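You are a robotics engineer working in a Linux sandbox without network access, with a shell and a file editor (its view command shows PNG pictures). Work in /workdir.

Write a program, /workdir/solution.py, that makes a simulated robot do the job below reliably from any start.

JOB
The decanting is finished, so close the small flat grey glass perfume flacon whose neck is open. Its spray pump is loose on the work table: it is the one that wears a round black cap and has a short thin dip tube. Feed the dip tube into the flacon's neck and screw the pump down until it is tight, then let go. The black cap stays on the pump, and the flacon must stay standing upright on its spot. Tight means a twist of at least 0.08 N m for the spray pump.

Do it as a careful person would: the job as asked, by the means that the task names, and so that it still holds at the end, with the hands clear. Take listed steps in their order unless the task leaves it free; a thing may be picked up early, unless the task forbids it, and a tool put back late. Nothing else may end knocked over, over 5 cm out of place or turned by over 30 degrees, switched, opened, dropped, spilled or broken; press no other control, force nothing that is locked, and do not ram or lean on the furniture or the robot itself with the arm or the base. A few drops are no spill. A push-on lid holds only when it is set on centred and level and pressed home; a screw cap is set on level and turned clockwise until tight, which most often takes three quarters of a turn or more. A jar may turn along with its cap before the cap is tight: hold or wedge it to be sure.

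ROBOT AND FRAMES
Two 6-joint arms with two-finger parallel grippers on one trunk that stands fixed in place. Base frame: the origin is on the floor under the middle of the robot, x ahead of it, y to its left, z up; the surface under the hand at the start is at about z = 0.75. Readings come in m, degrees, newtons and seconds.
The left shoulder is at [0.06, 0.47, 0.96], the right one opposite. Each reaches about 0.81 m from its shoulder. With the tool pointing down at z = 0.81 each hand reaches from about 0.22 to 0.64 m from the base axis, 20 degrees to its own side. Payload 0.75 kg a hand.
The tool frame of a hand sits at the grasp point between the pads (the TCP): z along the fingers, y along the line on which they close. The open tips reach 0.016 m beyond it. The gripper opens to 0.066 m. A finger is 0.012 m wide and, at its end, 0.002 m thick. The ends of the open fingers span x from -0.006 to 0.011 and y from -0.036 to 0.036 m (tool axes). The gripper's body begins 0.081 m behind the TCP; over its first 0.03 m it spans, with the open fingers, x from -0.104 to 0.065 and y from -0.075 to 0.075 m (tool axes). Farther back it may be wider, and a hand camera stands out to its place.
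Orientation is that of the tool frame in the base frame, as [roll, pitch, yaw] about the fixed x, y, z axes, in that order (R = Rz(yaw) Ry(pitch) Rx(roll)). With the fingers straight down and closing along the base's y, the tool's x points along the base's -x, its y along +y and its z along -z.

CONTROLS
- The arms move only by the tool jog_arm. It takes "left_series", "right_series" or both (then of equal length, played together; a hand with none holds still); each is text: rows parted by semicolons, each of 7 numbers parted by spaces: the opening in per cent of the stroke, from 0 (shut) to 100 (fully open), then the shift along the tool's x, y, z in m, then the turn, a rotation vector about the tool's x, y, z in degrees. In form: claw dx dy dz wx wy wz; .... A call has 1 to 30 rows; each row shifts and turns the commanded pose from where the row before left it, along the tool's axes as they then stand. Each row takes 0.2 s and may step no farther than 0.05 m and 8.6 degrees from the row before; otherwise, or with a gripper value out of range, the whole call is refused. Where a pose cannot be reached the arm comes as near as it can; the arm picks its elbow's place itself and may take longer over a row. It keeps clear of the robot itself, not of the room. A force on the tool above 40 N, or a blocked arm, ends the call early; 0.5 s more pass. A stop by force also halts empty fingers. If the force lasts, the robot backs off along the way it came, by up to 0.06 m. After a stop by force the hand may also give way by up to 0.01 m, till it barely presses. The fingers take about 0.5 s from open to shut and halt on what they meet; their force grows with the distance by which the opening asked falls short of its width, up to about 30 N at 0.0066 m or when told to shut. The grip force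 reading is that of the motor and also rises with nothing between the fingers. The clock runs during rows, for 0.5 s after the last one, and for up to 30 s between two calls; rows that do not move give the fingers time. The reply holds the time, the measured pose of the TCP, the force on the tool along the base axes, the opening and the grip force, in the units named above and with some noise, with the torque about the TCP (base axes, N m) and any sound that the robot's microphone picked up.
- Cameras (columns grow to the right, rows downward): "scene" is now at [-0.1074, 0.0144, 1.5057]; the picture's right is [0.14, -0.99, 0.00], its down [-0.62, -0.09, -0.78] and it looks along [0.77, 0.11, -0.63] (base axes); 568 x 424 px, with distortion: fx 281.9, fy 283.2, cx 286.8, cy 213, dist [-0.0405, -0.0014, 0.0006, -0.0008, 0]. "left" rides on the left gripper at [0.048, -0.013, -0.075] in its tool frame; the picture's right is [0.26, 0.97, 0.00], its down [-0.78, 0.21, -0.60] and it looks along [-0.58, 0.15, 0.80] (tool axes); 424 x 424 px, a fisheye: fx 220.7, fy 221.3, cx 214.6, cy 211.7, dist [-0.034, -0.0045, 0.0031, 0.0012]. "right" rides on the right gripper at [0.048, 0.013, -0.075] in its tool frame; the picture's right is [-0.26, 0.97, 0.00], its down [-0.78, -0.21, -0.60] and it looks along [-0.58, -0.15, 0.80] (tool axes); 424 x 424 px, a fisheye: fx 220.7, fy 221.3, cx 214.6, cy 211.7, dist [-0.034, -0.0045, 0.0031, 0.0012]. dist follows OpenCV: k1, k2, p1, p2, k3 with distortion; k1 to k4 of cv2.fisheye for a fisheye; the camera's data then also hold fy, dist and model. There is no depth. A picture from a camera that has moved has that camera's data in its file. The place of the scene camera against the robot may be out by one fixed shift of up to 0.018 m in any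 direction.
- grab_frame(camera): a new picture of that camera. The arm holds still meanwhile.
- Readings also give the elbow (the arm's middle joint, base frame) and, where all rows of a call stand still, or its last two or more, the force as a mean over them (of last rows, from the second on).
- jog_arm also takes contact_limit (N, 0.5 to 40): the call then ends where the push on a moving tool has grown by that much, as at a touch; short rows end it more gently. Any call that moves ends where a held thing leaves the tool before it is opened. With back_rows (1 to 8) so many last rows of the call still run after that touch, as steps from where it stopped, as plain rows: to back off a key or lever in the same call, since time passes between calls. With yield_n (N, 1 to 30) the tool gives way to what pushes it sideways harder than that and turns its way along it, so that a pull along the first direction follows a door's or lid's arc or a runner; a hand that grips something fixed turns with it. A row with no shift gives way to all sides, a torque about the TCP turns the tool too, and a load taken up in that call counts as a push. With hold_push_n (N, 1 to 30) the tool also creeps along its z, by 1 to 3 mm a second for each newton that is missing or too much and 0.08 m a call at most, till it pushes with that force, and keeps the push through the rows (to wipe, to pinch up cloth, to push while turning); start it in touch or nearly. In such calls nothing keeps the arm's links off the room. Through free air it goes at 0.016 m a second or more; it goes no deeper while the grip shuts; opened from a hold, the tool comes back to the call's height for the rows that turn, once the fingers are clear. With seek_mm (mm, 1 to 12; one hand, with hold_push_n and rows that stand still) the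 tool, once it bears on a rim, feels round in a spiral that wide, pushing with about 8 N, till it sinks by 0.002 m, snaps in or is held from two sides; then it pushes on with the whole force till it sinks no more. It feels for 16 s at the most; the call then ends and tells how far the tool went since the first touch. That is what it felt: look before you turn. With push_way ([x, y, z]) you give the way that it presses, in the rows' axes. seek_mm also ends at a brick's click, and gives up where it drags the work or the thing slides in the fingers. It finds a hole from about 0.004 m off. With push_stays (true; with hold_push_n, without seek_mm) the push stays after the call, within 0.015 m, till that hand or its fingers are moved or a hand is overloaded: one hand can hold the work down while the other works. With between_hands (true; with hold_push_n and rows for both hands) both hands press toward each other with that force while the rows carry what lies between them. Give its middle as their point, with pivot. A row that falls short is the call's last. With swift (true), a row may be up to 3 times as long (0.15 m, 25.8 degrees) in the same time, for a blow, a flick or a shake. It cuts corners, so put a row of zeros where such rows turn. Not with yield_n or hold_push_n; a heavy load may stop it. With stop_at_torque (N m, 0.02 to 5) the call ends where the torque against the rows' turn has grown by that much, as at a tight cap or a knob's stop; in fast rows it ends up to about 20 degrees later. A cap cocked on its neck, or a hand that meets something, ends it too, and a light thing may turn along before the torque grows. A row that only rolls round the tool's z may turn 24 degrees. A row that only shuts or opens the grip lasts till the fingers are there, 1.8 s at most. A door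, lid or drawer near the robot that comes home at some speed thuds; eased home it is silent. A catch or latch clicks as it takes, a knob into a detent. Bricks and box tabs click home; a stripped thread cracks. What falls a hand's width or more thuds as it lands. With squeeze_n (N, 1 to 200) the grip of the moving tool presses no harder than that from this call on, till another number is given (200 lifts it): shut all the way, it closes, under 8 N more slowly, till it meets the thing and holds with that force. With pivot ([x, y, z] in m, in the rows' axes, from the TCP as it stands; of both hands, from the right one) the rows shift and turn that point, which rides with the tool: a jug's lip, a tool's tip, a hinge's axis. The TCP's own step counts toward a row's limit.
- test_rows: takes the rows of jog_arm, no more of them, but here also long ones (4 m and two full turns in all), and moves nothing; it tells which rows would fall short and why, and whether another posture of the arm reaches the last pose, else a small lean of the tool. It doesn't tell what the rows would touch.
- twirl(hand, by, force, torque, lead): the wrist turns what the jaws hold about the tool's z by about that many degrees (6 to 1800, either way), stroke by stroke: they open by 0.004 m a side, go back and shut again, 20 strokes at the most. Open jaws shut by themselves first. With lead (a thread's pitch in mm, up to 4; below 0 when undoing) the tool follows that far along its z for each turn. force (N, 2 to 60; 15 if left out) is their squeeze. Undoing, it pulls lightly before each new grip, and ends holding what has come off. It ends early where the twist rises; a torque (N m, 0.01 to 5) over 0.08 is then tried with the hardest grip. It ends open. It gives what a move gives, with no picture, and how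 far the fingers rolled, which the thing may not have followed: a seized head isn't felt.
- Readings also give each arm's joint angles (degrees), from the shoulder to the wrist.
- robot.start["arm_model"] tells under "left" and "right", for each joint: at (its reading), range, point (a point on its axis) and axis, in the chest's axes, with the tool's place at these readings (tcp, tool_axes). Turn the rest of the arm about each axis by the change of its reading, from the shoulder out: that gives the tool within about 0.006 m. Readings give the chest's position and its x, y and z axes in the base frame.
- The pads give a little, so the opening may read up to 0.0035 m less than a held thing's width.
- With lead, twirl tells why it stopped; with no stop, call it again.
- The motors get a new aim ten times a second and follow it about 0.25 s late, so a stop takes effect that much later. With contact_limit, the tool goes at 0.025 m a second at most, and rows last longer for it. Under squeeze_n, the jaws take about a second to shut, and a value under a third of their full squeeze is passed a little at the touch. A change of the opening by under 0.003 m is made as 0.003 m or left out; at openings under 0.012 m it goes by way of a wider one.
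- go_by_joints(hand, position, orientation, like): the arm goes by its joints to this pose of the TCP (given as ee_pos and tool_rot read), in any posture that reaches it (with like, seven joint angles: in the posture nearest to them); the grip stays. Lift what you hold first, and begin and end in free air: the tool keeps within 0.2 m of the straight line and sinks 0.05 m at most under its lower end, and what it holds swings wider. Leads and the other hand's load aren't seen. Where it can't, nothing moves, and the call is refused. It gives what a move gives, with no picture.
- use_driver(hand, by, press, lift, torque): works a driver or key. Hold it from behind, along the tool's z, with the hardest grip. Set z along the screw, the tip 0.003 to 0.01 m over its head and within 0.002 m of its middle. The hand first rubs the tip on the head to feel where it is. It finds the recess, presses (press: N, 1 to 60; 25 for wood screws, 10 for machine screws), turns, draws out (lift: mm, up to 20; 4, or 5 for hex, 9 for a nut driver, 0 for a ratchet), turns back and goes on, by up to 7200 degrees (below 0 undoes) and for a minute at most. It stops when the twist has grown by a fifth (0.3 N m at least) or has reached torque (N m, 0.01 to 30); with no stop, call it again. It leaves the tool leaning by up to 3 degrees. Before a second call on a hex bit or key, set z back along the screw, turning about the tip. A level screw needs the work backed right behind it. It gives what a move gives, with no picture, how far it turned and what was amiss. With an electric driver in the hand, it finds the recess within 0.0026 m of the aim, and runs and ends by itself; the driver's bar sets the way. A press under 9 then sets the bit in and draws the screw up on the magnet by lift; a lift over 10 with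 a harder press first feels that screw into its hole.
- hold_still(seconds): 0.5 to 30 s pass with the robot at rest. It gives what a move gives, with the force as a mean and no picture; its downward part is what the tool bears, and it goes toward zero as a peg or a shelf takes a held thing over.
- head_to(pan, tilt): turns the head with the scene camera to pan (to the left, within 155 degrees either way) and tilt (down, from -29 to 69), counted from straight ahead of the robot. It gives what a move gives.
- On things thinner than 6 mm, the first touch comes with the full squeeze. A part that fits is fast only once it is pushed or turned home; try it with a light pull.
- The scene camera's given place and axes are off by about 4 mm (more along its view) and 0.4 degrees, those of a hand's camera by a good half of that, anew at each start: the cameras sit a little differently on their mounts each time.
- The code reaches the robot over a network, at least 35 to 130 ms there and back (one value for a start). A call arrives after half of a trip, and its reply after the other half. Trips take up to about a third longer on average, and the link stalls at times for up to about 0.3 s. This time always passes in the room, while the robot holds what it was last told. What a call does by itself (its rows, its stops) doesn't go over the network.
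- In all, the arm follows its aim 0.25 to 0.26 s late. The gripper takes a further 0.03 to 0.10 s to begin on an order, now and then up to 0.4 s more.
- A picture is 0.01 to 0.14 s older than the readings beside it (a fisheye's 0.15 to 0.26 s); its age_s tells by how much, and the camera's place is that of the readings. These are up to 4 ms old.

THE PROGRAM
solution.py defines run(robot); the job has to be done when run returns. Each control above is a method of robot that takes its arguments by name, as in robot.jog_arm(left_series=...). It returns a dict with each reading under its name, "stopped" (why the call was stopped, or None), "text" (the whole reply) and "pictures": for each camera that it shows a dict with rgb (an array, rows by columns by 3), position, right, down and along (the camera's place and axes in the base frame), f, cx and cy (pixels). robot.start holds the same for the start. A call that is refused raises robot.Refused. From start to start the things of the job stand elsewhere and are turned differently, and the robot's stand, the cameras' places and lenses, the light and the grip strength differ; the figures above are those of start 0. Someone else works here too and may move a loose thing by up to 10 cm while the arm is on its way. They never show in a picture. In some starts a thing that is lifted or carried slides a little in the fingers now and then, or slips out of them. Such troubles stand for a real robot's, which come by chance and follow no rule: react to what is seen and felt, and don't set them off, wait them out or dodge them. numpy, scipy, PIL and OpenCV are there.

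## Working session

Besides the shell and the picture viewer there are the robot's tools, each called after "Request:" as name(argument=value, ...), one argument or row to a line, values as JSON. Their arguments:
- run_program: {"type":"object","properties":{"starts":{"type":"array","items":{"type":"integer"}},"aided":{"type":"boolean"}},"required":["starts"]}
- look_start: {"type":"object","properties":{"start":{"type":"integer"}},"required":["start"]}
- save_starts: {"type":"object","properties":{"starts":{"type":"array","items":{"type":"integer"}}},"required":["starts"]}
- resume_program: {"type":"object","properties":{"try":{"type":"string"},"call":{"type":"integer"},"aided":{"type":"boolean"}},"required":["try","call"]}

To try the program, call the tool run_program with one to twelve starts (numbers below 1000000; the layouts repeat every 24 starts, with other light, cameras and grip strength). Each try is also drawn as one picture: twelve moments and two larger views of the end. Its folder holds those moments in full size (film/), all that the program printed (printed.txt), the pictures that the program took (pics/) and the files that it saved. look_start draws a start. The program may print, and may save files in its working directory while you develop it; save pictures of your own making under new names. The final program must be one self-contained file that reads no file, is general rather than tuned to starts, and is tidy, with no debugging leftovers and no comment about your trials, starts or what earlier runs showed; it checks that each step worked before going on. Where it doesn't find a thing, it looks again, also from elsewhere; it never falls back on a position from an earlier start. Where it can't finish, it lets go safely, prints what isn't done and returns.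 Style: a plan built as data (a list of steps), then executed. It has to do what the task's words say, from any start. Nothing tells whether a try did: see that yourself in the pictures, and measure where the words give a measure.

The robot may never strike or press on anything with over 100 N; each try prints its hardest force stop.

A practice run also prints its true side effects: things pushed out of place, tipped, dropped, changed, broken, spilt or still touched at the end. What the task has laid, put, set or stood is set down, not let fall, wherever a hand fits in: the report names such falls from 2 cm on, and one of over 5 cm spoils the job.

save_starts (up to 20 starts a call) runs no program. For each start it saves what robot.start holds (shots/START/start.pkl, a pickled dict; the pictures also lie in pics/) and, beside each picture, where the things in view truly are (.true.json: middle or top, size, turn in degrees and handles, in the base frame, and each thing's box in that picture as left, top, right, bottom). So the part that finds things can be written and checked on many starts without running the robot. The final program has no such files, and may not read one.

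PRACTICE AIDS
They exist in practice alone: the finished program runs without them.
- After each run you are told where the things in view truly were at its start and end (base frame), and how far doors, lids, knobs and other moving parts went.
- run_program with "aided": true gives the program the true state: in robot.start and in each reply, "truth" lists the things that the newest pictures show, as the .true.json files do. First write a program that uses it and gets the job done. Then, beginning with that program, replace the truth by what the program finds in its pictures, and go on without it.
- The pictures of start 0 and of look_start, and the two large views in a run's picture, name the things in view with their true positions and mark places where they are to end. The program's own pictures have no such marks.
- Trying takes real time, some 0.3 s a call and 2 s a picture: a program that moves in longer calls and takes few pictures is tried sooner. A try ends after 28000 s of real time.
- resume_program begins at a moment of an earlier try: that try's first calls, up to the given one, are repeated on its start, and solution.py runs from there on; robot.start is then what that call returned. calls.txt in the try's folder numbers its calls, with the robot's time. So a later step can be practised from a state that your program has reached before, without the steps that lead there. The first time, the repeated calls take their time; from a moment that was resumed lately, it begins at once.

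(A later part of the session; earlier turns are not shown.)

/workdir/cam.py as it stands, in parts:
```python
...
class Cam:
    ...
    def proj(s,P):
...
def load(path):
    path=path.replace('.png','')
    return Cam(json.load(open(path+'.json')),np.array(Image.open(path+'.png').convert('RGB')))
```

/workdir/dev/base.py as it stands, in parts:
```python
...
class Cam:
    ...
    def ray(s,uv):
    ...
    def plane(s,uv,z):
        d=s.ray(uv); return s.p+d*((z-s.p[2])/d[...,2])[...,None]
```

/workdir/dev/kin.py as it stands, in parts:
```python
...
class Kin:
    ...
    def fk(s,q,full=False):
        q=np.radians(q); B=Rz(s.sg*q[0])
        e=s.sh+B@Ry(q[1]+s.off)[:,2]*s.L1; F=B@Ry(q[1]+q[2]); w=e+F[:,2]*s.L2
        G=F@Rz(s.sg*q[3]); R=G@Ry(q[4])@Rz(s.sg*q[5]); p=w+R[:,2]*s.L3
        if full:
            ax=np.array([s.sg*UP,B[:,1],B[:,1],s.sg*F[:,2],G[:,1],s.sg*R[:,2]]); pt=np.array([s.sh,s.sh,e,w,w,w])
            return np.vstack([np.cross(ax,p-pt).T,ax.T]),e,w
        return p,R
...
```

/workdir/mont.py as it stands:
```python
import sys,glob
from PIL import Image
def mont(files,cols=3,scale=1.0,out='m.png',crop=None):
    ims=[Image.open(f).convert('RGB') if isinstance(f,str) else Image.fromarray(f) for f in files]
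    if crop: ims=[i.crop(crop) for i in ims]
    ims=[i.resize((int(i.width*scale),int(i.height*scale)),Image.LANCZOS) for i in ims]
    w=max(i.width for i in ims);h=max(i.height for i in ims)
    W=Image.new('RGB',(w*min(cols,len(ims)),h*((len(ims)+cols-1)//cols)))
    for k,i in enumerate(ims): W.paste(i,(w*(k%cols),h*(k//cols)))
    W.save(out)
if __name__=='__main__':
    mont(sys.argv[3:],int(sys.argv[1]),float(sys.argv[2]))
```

View /workdir/m.png

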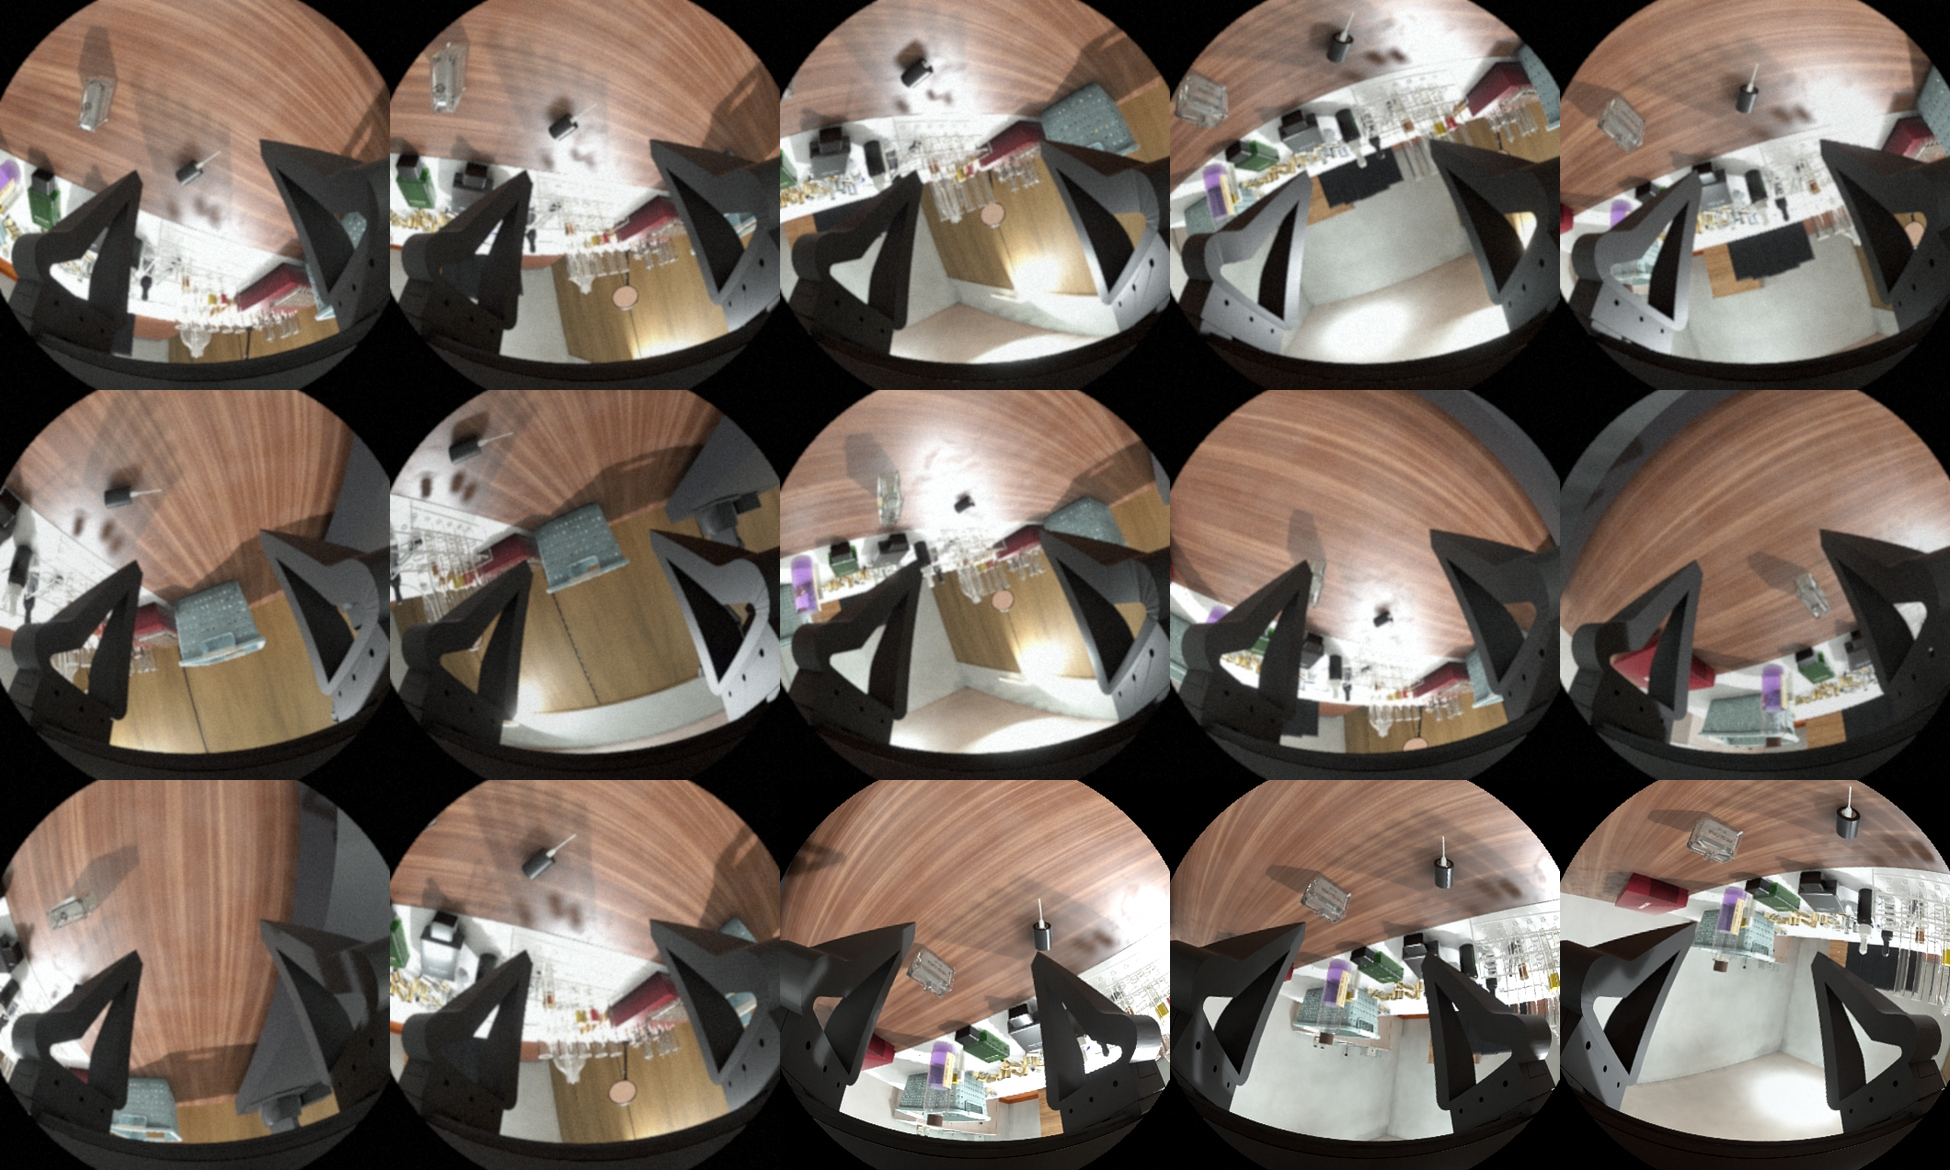

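```bash
cd /workdir; cat > an6.py <<'EOF'
exec(open('dev/base.py').read()); exec(open('dev/kin.py').read())
np.set_printoptions(precision=2,suppress=True,linewidth=180)
def grain(C):
    l=np.log(cv2.GaussianBlur(C.rgb.astype(np.float32),(0,0),1.0)+10); g=l[...,1]
    gx=cv2.Sobel(g,-1,1,0)/8; gy=cv2.Sobel(g,-1,0,1)/8; B=lambda a:cv2.GaussianBlur(a,(0,0),3)
    a,b,c=B(gx*gx),B(gx*gy),B(gy*gy); v,u=np.mgrid[6:418:3,6:418:3]; a,b,c=a[v,u],b[v,u],c[v,u]
    th=0.5*np.arctan2(2*b,a-c); coh=np.hypot(2*b,a-c)/(a+c+1e-9); uv=np.stack([u,v],-1).astype(float)
    red=cv2.erode(l[...,0]-l[...,2],np.ones((9,9)))[v,u]; d=C.ray(uv); P=C.plane(uv,0.75)
    ok=(coh>0.6)&(red>0.15)&(d[...,2]<-0.25)&(P[...,0]>0.22)&(P[...,0]<0.56)&(np.hypot(u-212,v-212)<205)&(a+c<0.03**2)
    e=np.stack([-np.sin(th),np.cos(th)],-1); m=np.cross(d,C.ray(uv+e*0.5))[ok]; m/=np.linalg.norm(m,axis=1)[:,None]; w=coh[ok]**4
    G=np.array([0,1.,0])
    for s in (0.15,0.08,0.05,0.04,0.04,0.04):
        k=w/(1+(m@G/s)**2)**2; G=np.linalg.eigh((m*k[:,None]).T@m)[1][:,0]; G*=np.sign(G[1])
    return G,ok.sum()
if __name__=='__main__':
  for s in (1,12,19):
    log=pickle.load(open(f'runs/018_start{s}/log.pkl','rb')); S=pickle.load(open(f'shots/{s}/start.pkl','rb'))
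    for h in ('right','left'):
        K=Kin(S,h); D=[(q,p,R,*grain(Cam(d))) for hh,q,qc,p,R,d,T in log if hh==h]
        y=np.degrees(np.array([[-d[3][0],d[3][2]] for d in D])); print(s,h,'yaw',y[:,0],'\n   roll',y[:,1])
        def lsq(name,f):
            A=np.array([np.c_[f(d)[[2,0]],[[1],[0]]] for d in D]).reshape(2*len(D),-1); n=A.shape[1]
            x=np.linalg.lstsq(np.vstack([A,np.eye(n)*0.05]),np.r_[y.ravel(),np.zeros(n)],rcond=None)[0]; r=(A@x-y.ravel()).reshape(-1,2); print('    ',name,x,'res',r.std(0))
        lsq('base',lambda d:np.eye(3)); lsq('tool',lambda d:d[2]); lsq('joints',lambda d:K.fk(d[0],True)[0][3:])
EOF
python3 an6.py
```

```text
1 right yaw [1.06 2.51 3.26 2.06 8.37 3.2  2.35 2.68 4.19 4.02 3.11 3.23 2.04 2.26 2.08 2.46] 
   roll [-1.36 -2.63 -3.93 -5.52  3.92 -0.92 -3.64 -4.43 -2.02 -1.1   0.2  -1.16 -4.74 -4.76 -4.51 -2.9 ]
     base [-2.47  0.    1.53  1.53] res [1.57 2.33]
     tool [0.96 4.39 3.07 6.04] res [1.44 1.68]
     joints [-0.54 -1.15 -1.15 -5.66  1.56 -2.34 -0.54] res [1.41 1.93]
1 left yaw [1.75 2.9  2.79 4.46 7.   5.95 4.34 3.91 2.93 3.75 4.07 3.33 2.89 2.86 2.87 2.88] 
   roll [-3.41 -1.58 -1.49  0.44  2.09  3.39 -0.81  0.49 -2.42 -1.24 -3.1  -2.61 -0.48 -0.15  0.   -1.18]
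     base [-0.75  0.    1.83  1.83] res [1.27 1.76]
     tool [ 1.26 -1.52  4.07  7.64] res [1.16 1.49]
     joints [-1.22  0.75  0.75  0.89 -2.76  0.46  1.22] res [0.85 1.05]
12 right yaw [  5.58   6.06   6.37   0.65 -38.11   2.62   4.73   2.54   2.86   7.89   7.21   6.78   5.53   5.18   5.57   6.  ] 
   roll [  2.2    0.46  -0.42  -7.31 -36.68  -6.95  -1.66  -4.42  -4.99   2.55   3.13   3.16  -2.14  -2.81  -2.62   0.56]
     base [-3.62  0.    1.17  1.17] res [10.61  9.14]
     tool [ -3.94  -3.89 -33.95 -28.01] res [8.69 5.24]
     joints [-11.1   -2.15  -2.15  -8.37  -7.26 -27.4  -11.1 ] res [8.17 5.  ]
12 left yaw [ 2.45  2.08  0.92 -1.46 -2.5   2.49  0.78 -1.88 -0.52  1.18  2.32  1.57  1.46  1.39  1.61  2.12] 
   roll [ 2.81  3.76  5.19  2.73 -2.14  0.74  3.53  1.92  1.4   2.6   1.37  1.69  3.78  3.89  4.22  4.47]
     base [2.62 0.   0.44 0.44] res [1.55 1.74]
     tool [-1.8   4.18 -4.94 -4.06] res [1.24 1.2 ]
     joints [-0.68  0.17  0.17 -3.08  1.95  1.03  0.68] res [0.76 1.11]
19 right yaw [-1.68 -0.84 -1.02 -2.41 13.4  -1.22 -1.86 -2.19 -1.53 -1.15 -1.23 -1.16 -1.43 -1.12 -0.95 -0.93] 
   roll [ 0.72 -0.84 -1.95 -2.86 13.   -0.36 -0.79 -2.21 -1.49 -0.89  3.39  1.18 -1.76 -2.49 -1.59 -1.01]
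     base [ 0.    0.   -0.23 -0.23] res [3.61 3.68]
     tool [0.17 3.12 7.03 5.58] res [3.39 2.95]
     joints [ 0.22 -0.9  -0.9  -1.24  2.48  2.12  0.22] res [3.34 3.25]
19 left yaw [-0.68 -1.51 -1.62 -2.7   4.07 -1.21 -2.65 -4.89 -3.24 -1.97 -1.24 -2.   -1.2  -1.67 -0.92 -1.13] 
   roll [ 5.32  4.01  4.94  4.51  5.86 -0.44  4.41  1.28  3.2   4.25  1.56  3.01  5.25  5.52  6.    4.64]
     base [ 3.96  0.   -0.77 -0.77] res [1.77 1.76]
     tool [-1.55  4.21  1.1  -1.24] res [1.92 1.54]
     joints [-2.64 -0.48 -0.48 -4.1   2.22 -5.98  2.64] res [1.81 1.12]
```

Request:
save_starts(
  starts=[100,101,102,103,104,105,106,107,108,109,110,111,112,113,114,115,116,117,118,119],
)

```text
shots/100: start.pkl, pics/000_scene.true.json, pics/000_right.true.json, pics/000_left.true.json
shots/101: start.pkl, pics/000_scene.true.json, pics/000_right.true.json, pics/000_left.true.json
shots/102: start.pkl, pics/000_scene.true.json, pics/000_right.true.json, pics/000_left.true.json
shots/103: start.pkl, pics/000_scene.true.json, pics/000_right.true.json, pics/000_left.true.json
shots/104: start.pkl, pics/000_scene.true.json, pics/000_right.true.json, pics/000_left.true.json
shots/105: start.pkl, pics/000_scene.true.json, pics/000_right.true.json, pics/000_left.true.json
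shots/106: start.pkl, pics/000_scene.true.json, pics/000_right.true.json, pics/000_left.true.json
shots/107: start.pkl, pics/000_scene.true.json, pics/000_right.true.json, pics/000_left.true.json
shots/108: start.pkl, pics/000_scene.true.json, pics/000_right.true.json, pics/000_left.true.json
shots/109: start.pkl, pics/000_scene.true.json, pics/000_right.true.json, pics/000_left.true.json
shots/110: start.pkl, pics/000_scene.true.json, pics/000_right.true.json, pics/000_left.true.json
shots/111: start.pkl, pics/000_scene.true.json, pics/000_right.true.json, pics/000_left.true.json
shots/112: start.pkl, pics/000_scene.true.json, pics/000_right.true.json, pics/000_left.true.json
shots/113: start.pkl, pics/000_scene.true.json, pics/000_right.true.json, pics/000_left.true.json
shots/114: start.pkl, pics/000_scene.true.json, pics/000_right.true.json, pics/000_left.true.json
shots/115: start.pkl, pics/000_scene.true.json, pics/000_right.true.json, pics/000_left.true.json
shots/116: start.pkl, pics/000_scene.true.json, pics/000_right.true.json, pics/000_left.true.json
shots/117: start.pkl, pics/000_scene.true.json, pics/000_right.true.json, pics/000_left.true.json
shots/118: start.pkl, pics/000_scene.true.json, pics/000_right.true.json, pics/000_left.true.json
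shots/119: start.pkl, pics/000_scene.true.json, pics/000_right.true.json, pics/000_left.true.json
```

```bash
cd /workdir; python3 - <<'EOF'
import pickle,numpy as np,json,cv2
from mont import mont
from cam import Cam
o=[]
for i in list(range(100,120)):
    S=pickle.load(open(f'shots/{i}/start.pkl','rb')); C=Cam(S['pictures']['scene'])
    x,y=np.meshgrid(np.arange(0.70,0.18,-0.002),np.arange(0.38,-0.38,-0.002),indexing='ij')
    uv=C.proj(np.stack([x,y,x*0+0.76],-1)).astype(np.float32); o.append(cv2.remap(C.rgb,uv[...,0],uv[...,1],cv2.INTER_CUBIC))
mont(o,5,1)
EOF
```

```text
(no output)
```

View /workdir/m.png

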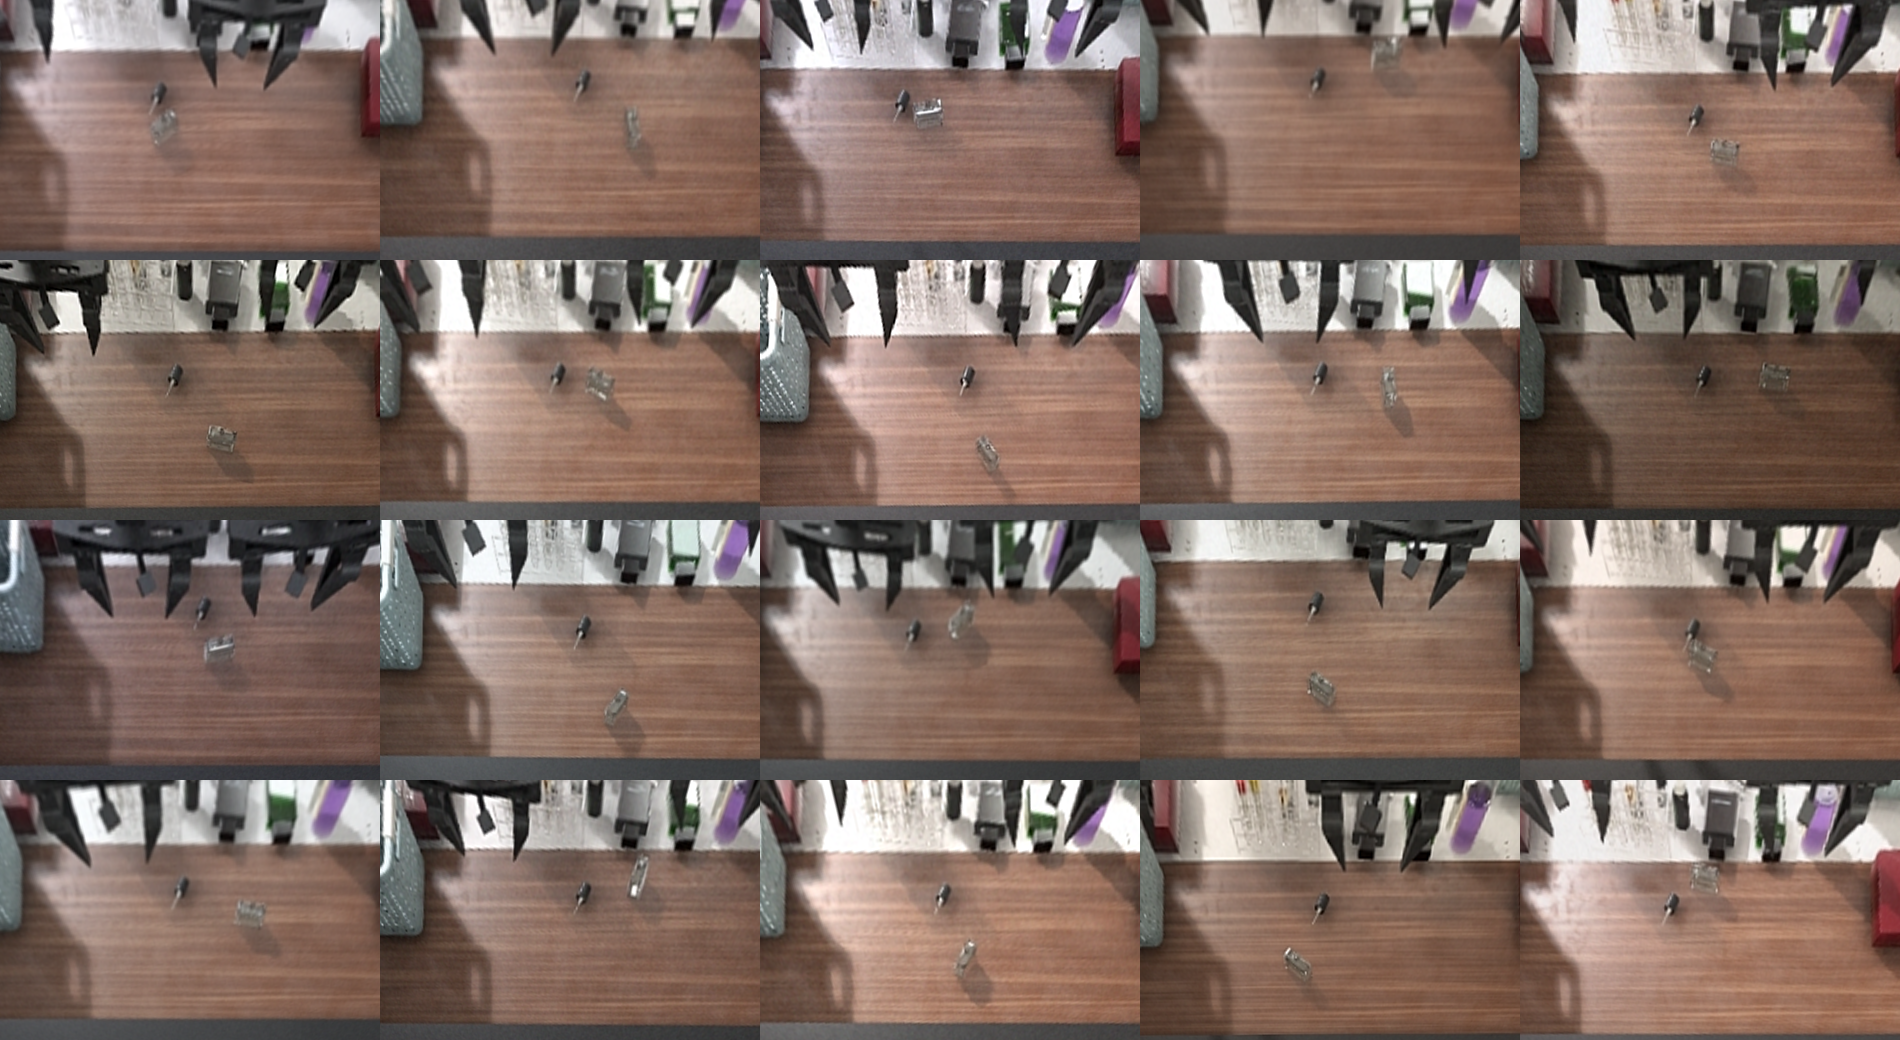

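```bash
cd /workdir; ls; ls dev runs; cat dev/base.py dev/kin.py dev/arm.py
```

```text
an1.py
an2.py
an3.py
an4.py
an5.py
an6.py
cam.py
dev
lib0.py
m.png
mont.py
pics
runs
shots
solution.py
start0
t1.py
tab.py
dev:
arm.py
base.py
exp1.py
exp2.py
exp3.py
exp4.py
exph.py
kin.py
vis.py

runs:
003_start9
004_start9
005_start2
005_start9
006_start2
007_start10
007_start4
008_start22
009_start22
010_start22
011_start22
012_start22
013_start22
014_start22
015_start22
016_start22
017_start22
018_start1
018_start12
018_start19
import numpy as np, cv2, pickle
from scipy.spatial.transform import Rotation as Rot
from scipy.optimize import least_squares
np.set_printoptions(precision=4,suppress=True,linewidth=160)
UP=np.array([0,0,1.])
def Rm(rpy): return Rot.from_euler('xyz',rpy,degrees=True).as_matrix()
def rpy(R): return Rot.from_matrix(R).as_euler('xyz',degrees=True)
def rv(v): return Rot.from_rotvec(v,degrees=True).as_matrix()
def lg(R): return Rot.from_matrix(R).as_rotvec(degrees=True)
def unit(v): v=np.array(v,float); return v/np.linalg.norm(v)
def hd(a): return np.array([np.cos(np.radians(a)),np.sin(np.radians(a)),0])
def frame(z,y):
    z=unit(z); y=unit(np.array(y,float)-z*(np.array(y,float)@z))
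    return np.column_stack([np.cross(y,z),y,z])
def lean(az,t,flip=False):
    "fingers point towards azimuth az, t degrees off the vertical; camera below unless flip"
    z=hd(az)*np.sin(np.radians(t))-UP*np.cos(np.radians(t))
    return frame(z,hd(az+90)*(-1 if flip else 1))
def truth(state,name):
    for t in state['truth']:
        if t['name']==name: return t
class Cam:
    def __init__(s,d,rgb=None):
        s.d=d; s.p=np.array(d['position'],float)
        R=np.column_stack([d['right'],d['down'],d['along']]); u,_,v=np.linalg.svd(R); s.R=u@v
        s.rgb=rgb if rgb is not None else d.get('rgb'); s.fish=d['model']=='fisheye'
        s.K=np.array([[d['f'],0,d['cx']],[0,d['fy'],d['cy']],[0,0,1]]); s.D=np.array(d['dist'],float)
    def proj(s,P):
        P=np.asarray(P,float); c=(P-s.p)@s.R; x,y,z=c[...,0],c[...,1],c[...,2]; k=s.D
        if s.fish:
            r=np.hypot(x,y)+1e-12; t=np.arctan2(r,z); t2=t*t
            g=t*(1+t2*(k[0]+t2*(k[1]+t2*(k[2]+t2*k[3]))))/r; u,v=x*g,y*g
        else:
            x=x/z;y=y/z;r2=x*x+y*y;g=1+r2*(k[0]+r2*(k[1]+r2*k[4]))
            u=x*g+2*k[2]*x*y+k[3]*(r2+2*x*x); v=y*g+k[2]*(r2+2*y*y)+2*k[3]*x*y
        return np.stack([u*s.K[0,0]+s.K[0,2],v*s.K[1,1]+s.K[1,2]],-1)
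    def ray(s,uv):
        uv=np.asarray(uv,float); sh=uv.shape[:-1]; q=uv.reshape(-1,2)
        if s.fish:
            x=(q[:,0]-s.K[0,2])/s.K[0,0]; y=(q[:,1]-s.K[1,2])/s.K[1,1]; r=np.hypot(x,y)+1e-12; t=r.copy(); k=s.D
            for _ in range(8):
                t2=t*t; t=r/(1+t2*(k[0]+t2*(k[1]+t2*(k[2]+t2*k[3]))))
            d=np.column_stack([x/r*np.sin(t),y/r*np.sin(t),np.cos(t)])
        else:
            n=cv2.undistortPoints(q[:,None],s.K,s.D)[:,0]; d=np.column_stack([n,np.ones(len(n))]); d/=np.linalg.norm(d,axis=1)[:,None]
        return (d@s.R.T).reshape(*sh,3)
    def plane(s,uv,z):
        d=s.ray(uv); return s.p+d*((z-s.p[2])/d[...,2])[...,None]
def Rz(a):
    c,s=np.cos(a),np.sin(a); return np.array([[c,-s,0],[s,c,0],[0,0,1]])
def Ry(a):
    c,s=np.cos(a),np.sin(a); return np.array([[c,0,s],[0,1,0],[-s,0,c]])
class Kin:
    def __init__(s,start,h):
        m=start['arm_model'][h]; P=np.array(m['point']); s.sg=-1 if h=='left' else 1
        s.sh=np.array(start['chest position'])+P[1]
        s.L1=np.linalg.norm(P[3]-P[1]); s.L2=np.linalg.norm(P[5]-P[3]); s.L3=np.linalg.norm(np.array(m['tcp'])-P[5])
        s.off=np.arccos((P[3]-P[1])[2]/s.L1)*np.sign((P[3]-P[1])@hd(s.sg*m['at'][0]))-np.radians(m['at'][1])
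        s.lim=np.delete(np.array(m['range']),2,0)
    def fk(s,q,full=False):
        q=np.radians(q); B=Rz(s.sg*q[0])
        e=s.sh+B@Ry(q[1]+s.off)[:,2]*s.L1; F=B@Ry(q[1]+q[2]); w=e+F[:,2]*s.L2
        G=F@Rz(s.sg*q[3]); R=G@Ry(q[4])@Rz(s.sg*q[5]); p=w+R[:,2]*s.L3
        if full:
            ax=np.array([s.sg*UP,B[:,1],B[:,1],s.sg*F[:,2],G[:,1],s.sg*R[:,2]]); pt=np.array([s.sh,s.sh,e,w,w,w])
            return np.vstack([np.cross(ax,p-pt).T,ax.T]),e,w
        return p,R
    def ik_all(s,p,R):
        w=p-R[:,2]*s.L3-s.sh; r=np.hypot(w[0],w[1]); d=np.linalg.norm(w); az=np.arctan2(w[1],w[0])
        c=(d*d-s.L1**2-s.L2**2)/(2*s.L1*s.L2)
        if abs(c)>1: return []
        b=np.arccos(c); up=np.arctan2(r,w[2])-np.arctan2(s.L2*np.sin(b),s.L1+s.L2*np.cos(b))
        M=(Rz(az)@Ry(up+b)).T@R; out=[]
        for k in (1,-1):
            out.append(np.degrees([s.sg*az,up-s.off,b+s.off,s.sg*np.arctan2(k*M[1,2],k*M[0,2]),k*np.arccos(np.clip(M[2,2],-1,1)),s.sg*np.arctan2(k*M[2,1],-k*M[2,0])]))
        return out
    def ik(s,p,R,near):
        o=s.ik_all(p,R)
        return min(o,key=lambda q:np.abs(q-near).sum()) if o else None
    def margin(s,q): return min((q-s.lim[:,0]).min(),(s.lim[:,1]-q).min())
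PLAY=np.array([0.12,1.0,0.3,0.2,0.2,0.25])
class Arm:
    def __init__(s,robot,h,st):
        s.robot=robot; s.h=h; s.st=st; s.K=Kin(robot.start,h); s.claw=100.*min(1,s.get('gripper_width')/0.066)
        s.qc=s.q; s.side=np.zeros(6); s.mid=np.zeros(6)
    def get(s,k): return np.array(s.st['r'][s.h+'_'+k])
    @property
    def p(s): return s.get('ee_pos')
    @property
    def R(s): return Rm(s.get('tool_rot'))
    @property
    def q(s):
        q=np.delete(s.get('joint angles'),2); p,R=s.K.fk(q); J=s.K.fk(q,True)[0]
        W=np.array([1e4]*3+[600]*3); A=np.vstack([np.radians(J)*W[:,None],np.eye(6)*10])
        e=np.r_[(s.p-p),np.radians(lg(s.R@R.T))]*W
        return q+np.linalg.lstsq(A,np.r_[e,np.zeros(6)],rcond=None)[0]
    def rows(s,path,speed=1.0):
        out=[]; q0=s.qc; cp,cR=s.K.fk(q0)
        for q1 in path:
            n=1
            while True:
                P=[s.K.fk(q0+(q1-q0)*i/n) for i in range(n+1)]
                big=max(max(np.linalg.norm(b[0]-a[0])/0.045,np.linalg.norm(lg(a[1].T@b[1]))/8.2) for a,b in zip(P,P[1:]))
                big=max(big,np.abs(q1-q0).max()/n/10)/speed
                if big<=1: break
                n=max(n+1,int(n*big))
            for p,R in P[1:]:
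                out.append('%.2f '%s.claw+' '.join('%.6f'%v for v in [*(cR.T@(p-cp)),*lg(cR.T@R)])); cp,cR=p,R
            q0=q1
        return out
    def command(s,path,speed=1.0,still=0,**kw):
        rows=s.rows(path,speed)+['%.2f 0 0 0 0 0 0'%s.claw]*still
        before=s.q
        for i in range(0,len(rows),30):
            r=s.st['r']=s.robot.jog_arm(**{s.h+'_series':';'.join(rows[i:i+30])},**kw)
            if r.get('truth'): s.st['truth']=r['truth']
            if r['stopped']: break
        if len(path): s.qc=np.array(path[-1])
        q=s.q
        if r['stopped'] or np.abs(s.qc-q).max()>6:
            print('  resync',s.h,r['stopped'],s.qc-q); s.qc=q+s.mid; s.side[:]=0
        return r
    def follow(s,path,speed=1.0,free=True,**kw):
        "path of wanted joint readings"
        q=s.q; q0=q; cmd=[]; side=s.side.copy(); off=s.qc-q
        for t in path:
            d=t-q; mv=np.abs(d)>0.03; sg=np.sign(d)
            flip=mv&(sg!=side)
            new=np.where(flip,s.mid+0.85*PLAY*sg,off)
            if np.any(np.abs(new-off)>0.5) and np.abs(d).max()>0.6: cmd.append(q+new)
            off=new; side=np.where(mv,sg,side); cmd.append(t+off); q=t
        r=s.command(cmd,speed,**kw)
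        if not r['stopped']:
            s.side=side
            if free:
                q=s.q; went=np.abs(q-q0)>0.4
                s.mid=np.where(went,s.qc-q-PLAY*side,s.mid)
        return r
    def line(s,p,R=None,step=0.03):
        q=s.q; p0,R0=s.K.fk(q); R=R0 if R is None else R; w=lg(R@R0.T)
        n=int(max(1,np.ceil(np.linalg.norm(p-p0)/step),np.ceil(np.linalg.norm(w)/8))); out=[]
        for i in range(1,n+1):
            q=s.K.ik(p0+(p-p0)*i/n,rv(w*i/n)@R0,q); out.append(q)
        return out
    def trim(s,p,R,tol=0.0006,n=4,**kw):
        for i in range(n):
            e=p-s.p; w=lg(R@s.R.T)
            if np.linalg.norm(e)<tol and np.linalg.norm(w)<0.8: break
            q=s.q; J=np.radians(s.K.fk(q,True)[0]); W=np.array([1/0.0003]*3+[57.3/0.5]*3)
            b=np.r_[e,np.radians(w)]*W; A=J*W[:,None]; best=None
            for keep in ([0,1,2,3,4,5],[0,2,3,4,5],[0,3,4,5]):
                M=np.vstack([A[:,keep],np.eye(len(keep))*0.7]); bb=np.r_[b,np.zeros(len(keep))]
                x=np.linalg.lstsq(M,bb,rcond=None)[0]; d=np.zeros(6); d[keep]=x
                c=((M@x-bb)**2).sum()+((d*s.side<-0.03)*np.array([0,3,1,0,0,0])).sum()
                if best is None or c<best[0]: best=c,d
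            s.follow([q+best[1]],still=1,**kw)
        return i
    def to(s,p,R=None,tol=None,speed=1.0,still=1,**kw):
        p=np.array(p,float); R=s.R if R is None else R
        r=s.follow(s.line(p,R),speed,still=still,**kw); e0=(s.p-p)*1000
        if tol and not r['stopped']:
            n=s.trim(p,R,tol); print('   to',s.h,p,'first',e0.round(1),'n',n,'last',((s.p-p)*1000).round(1),lg(s.R@R.T).round(1))
        return r
    def swing(s,p,R,**kw):
        q=s.q; o=[x for x in s.K.ik_all(np.array(p,float),R) if s.K.margin(x)>3]
        if not o: print('no ik',p); return None
        return s.follow([min(o,key=lambda x:np.abs(x-q).sum())],still=1,**kw)
    def grip(s,w,still=1,**kw):
        s.claw=100*w/0.066
        return s.command([],still=still,**kw)
    def look(s):
        r=s.robot.grab_frame(camera=s.h)
        if r.get('truth'): s.st['truth']=r['truth']
        return Cam(r['pictures'][s.h])
```

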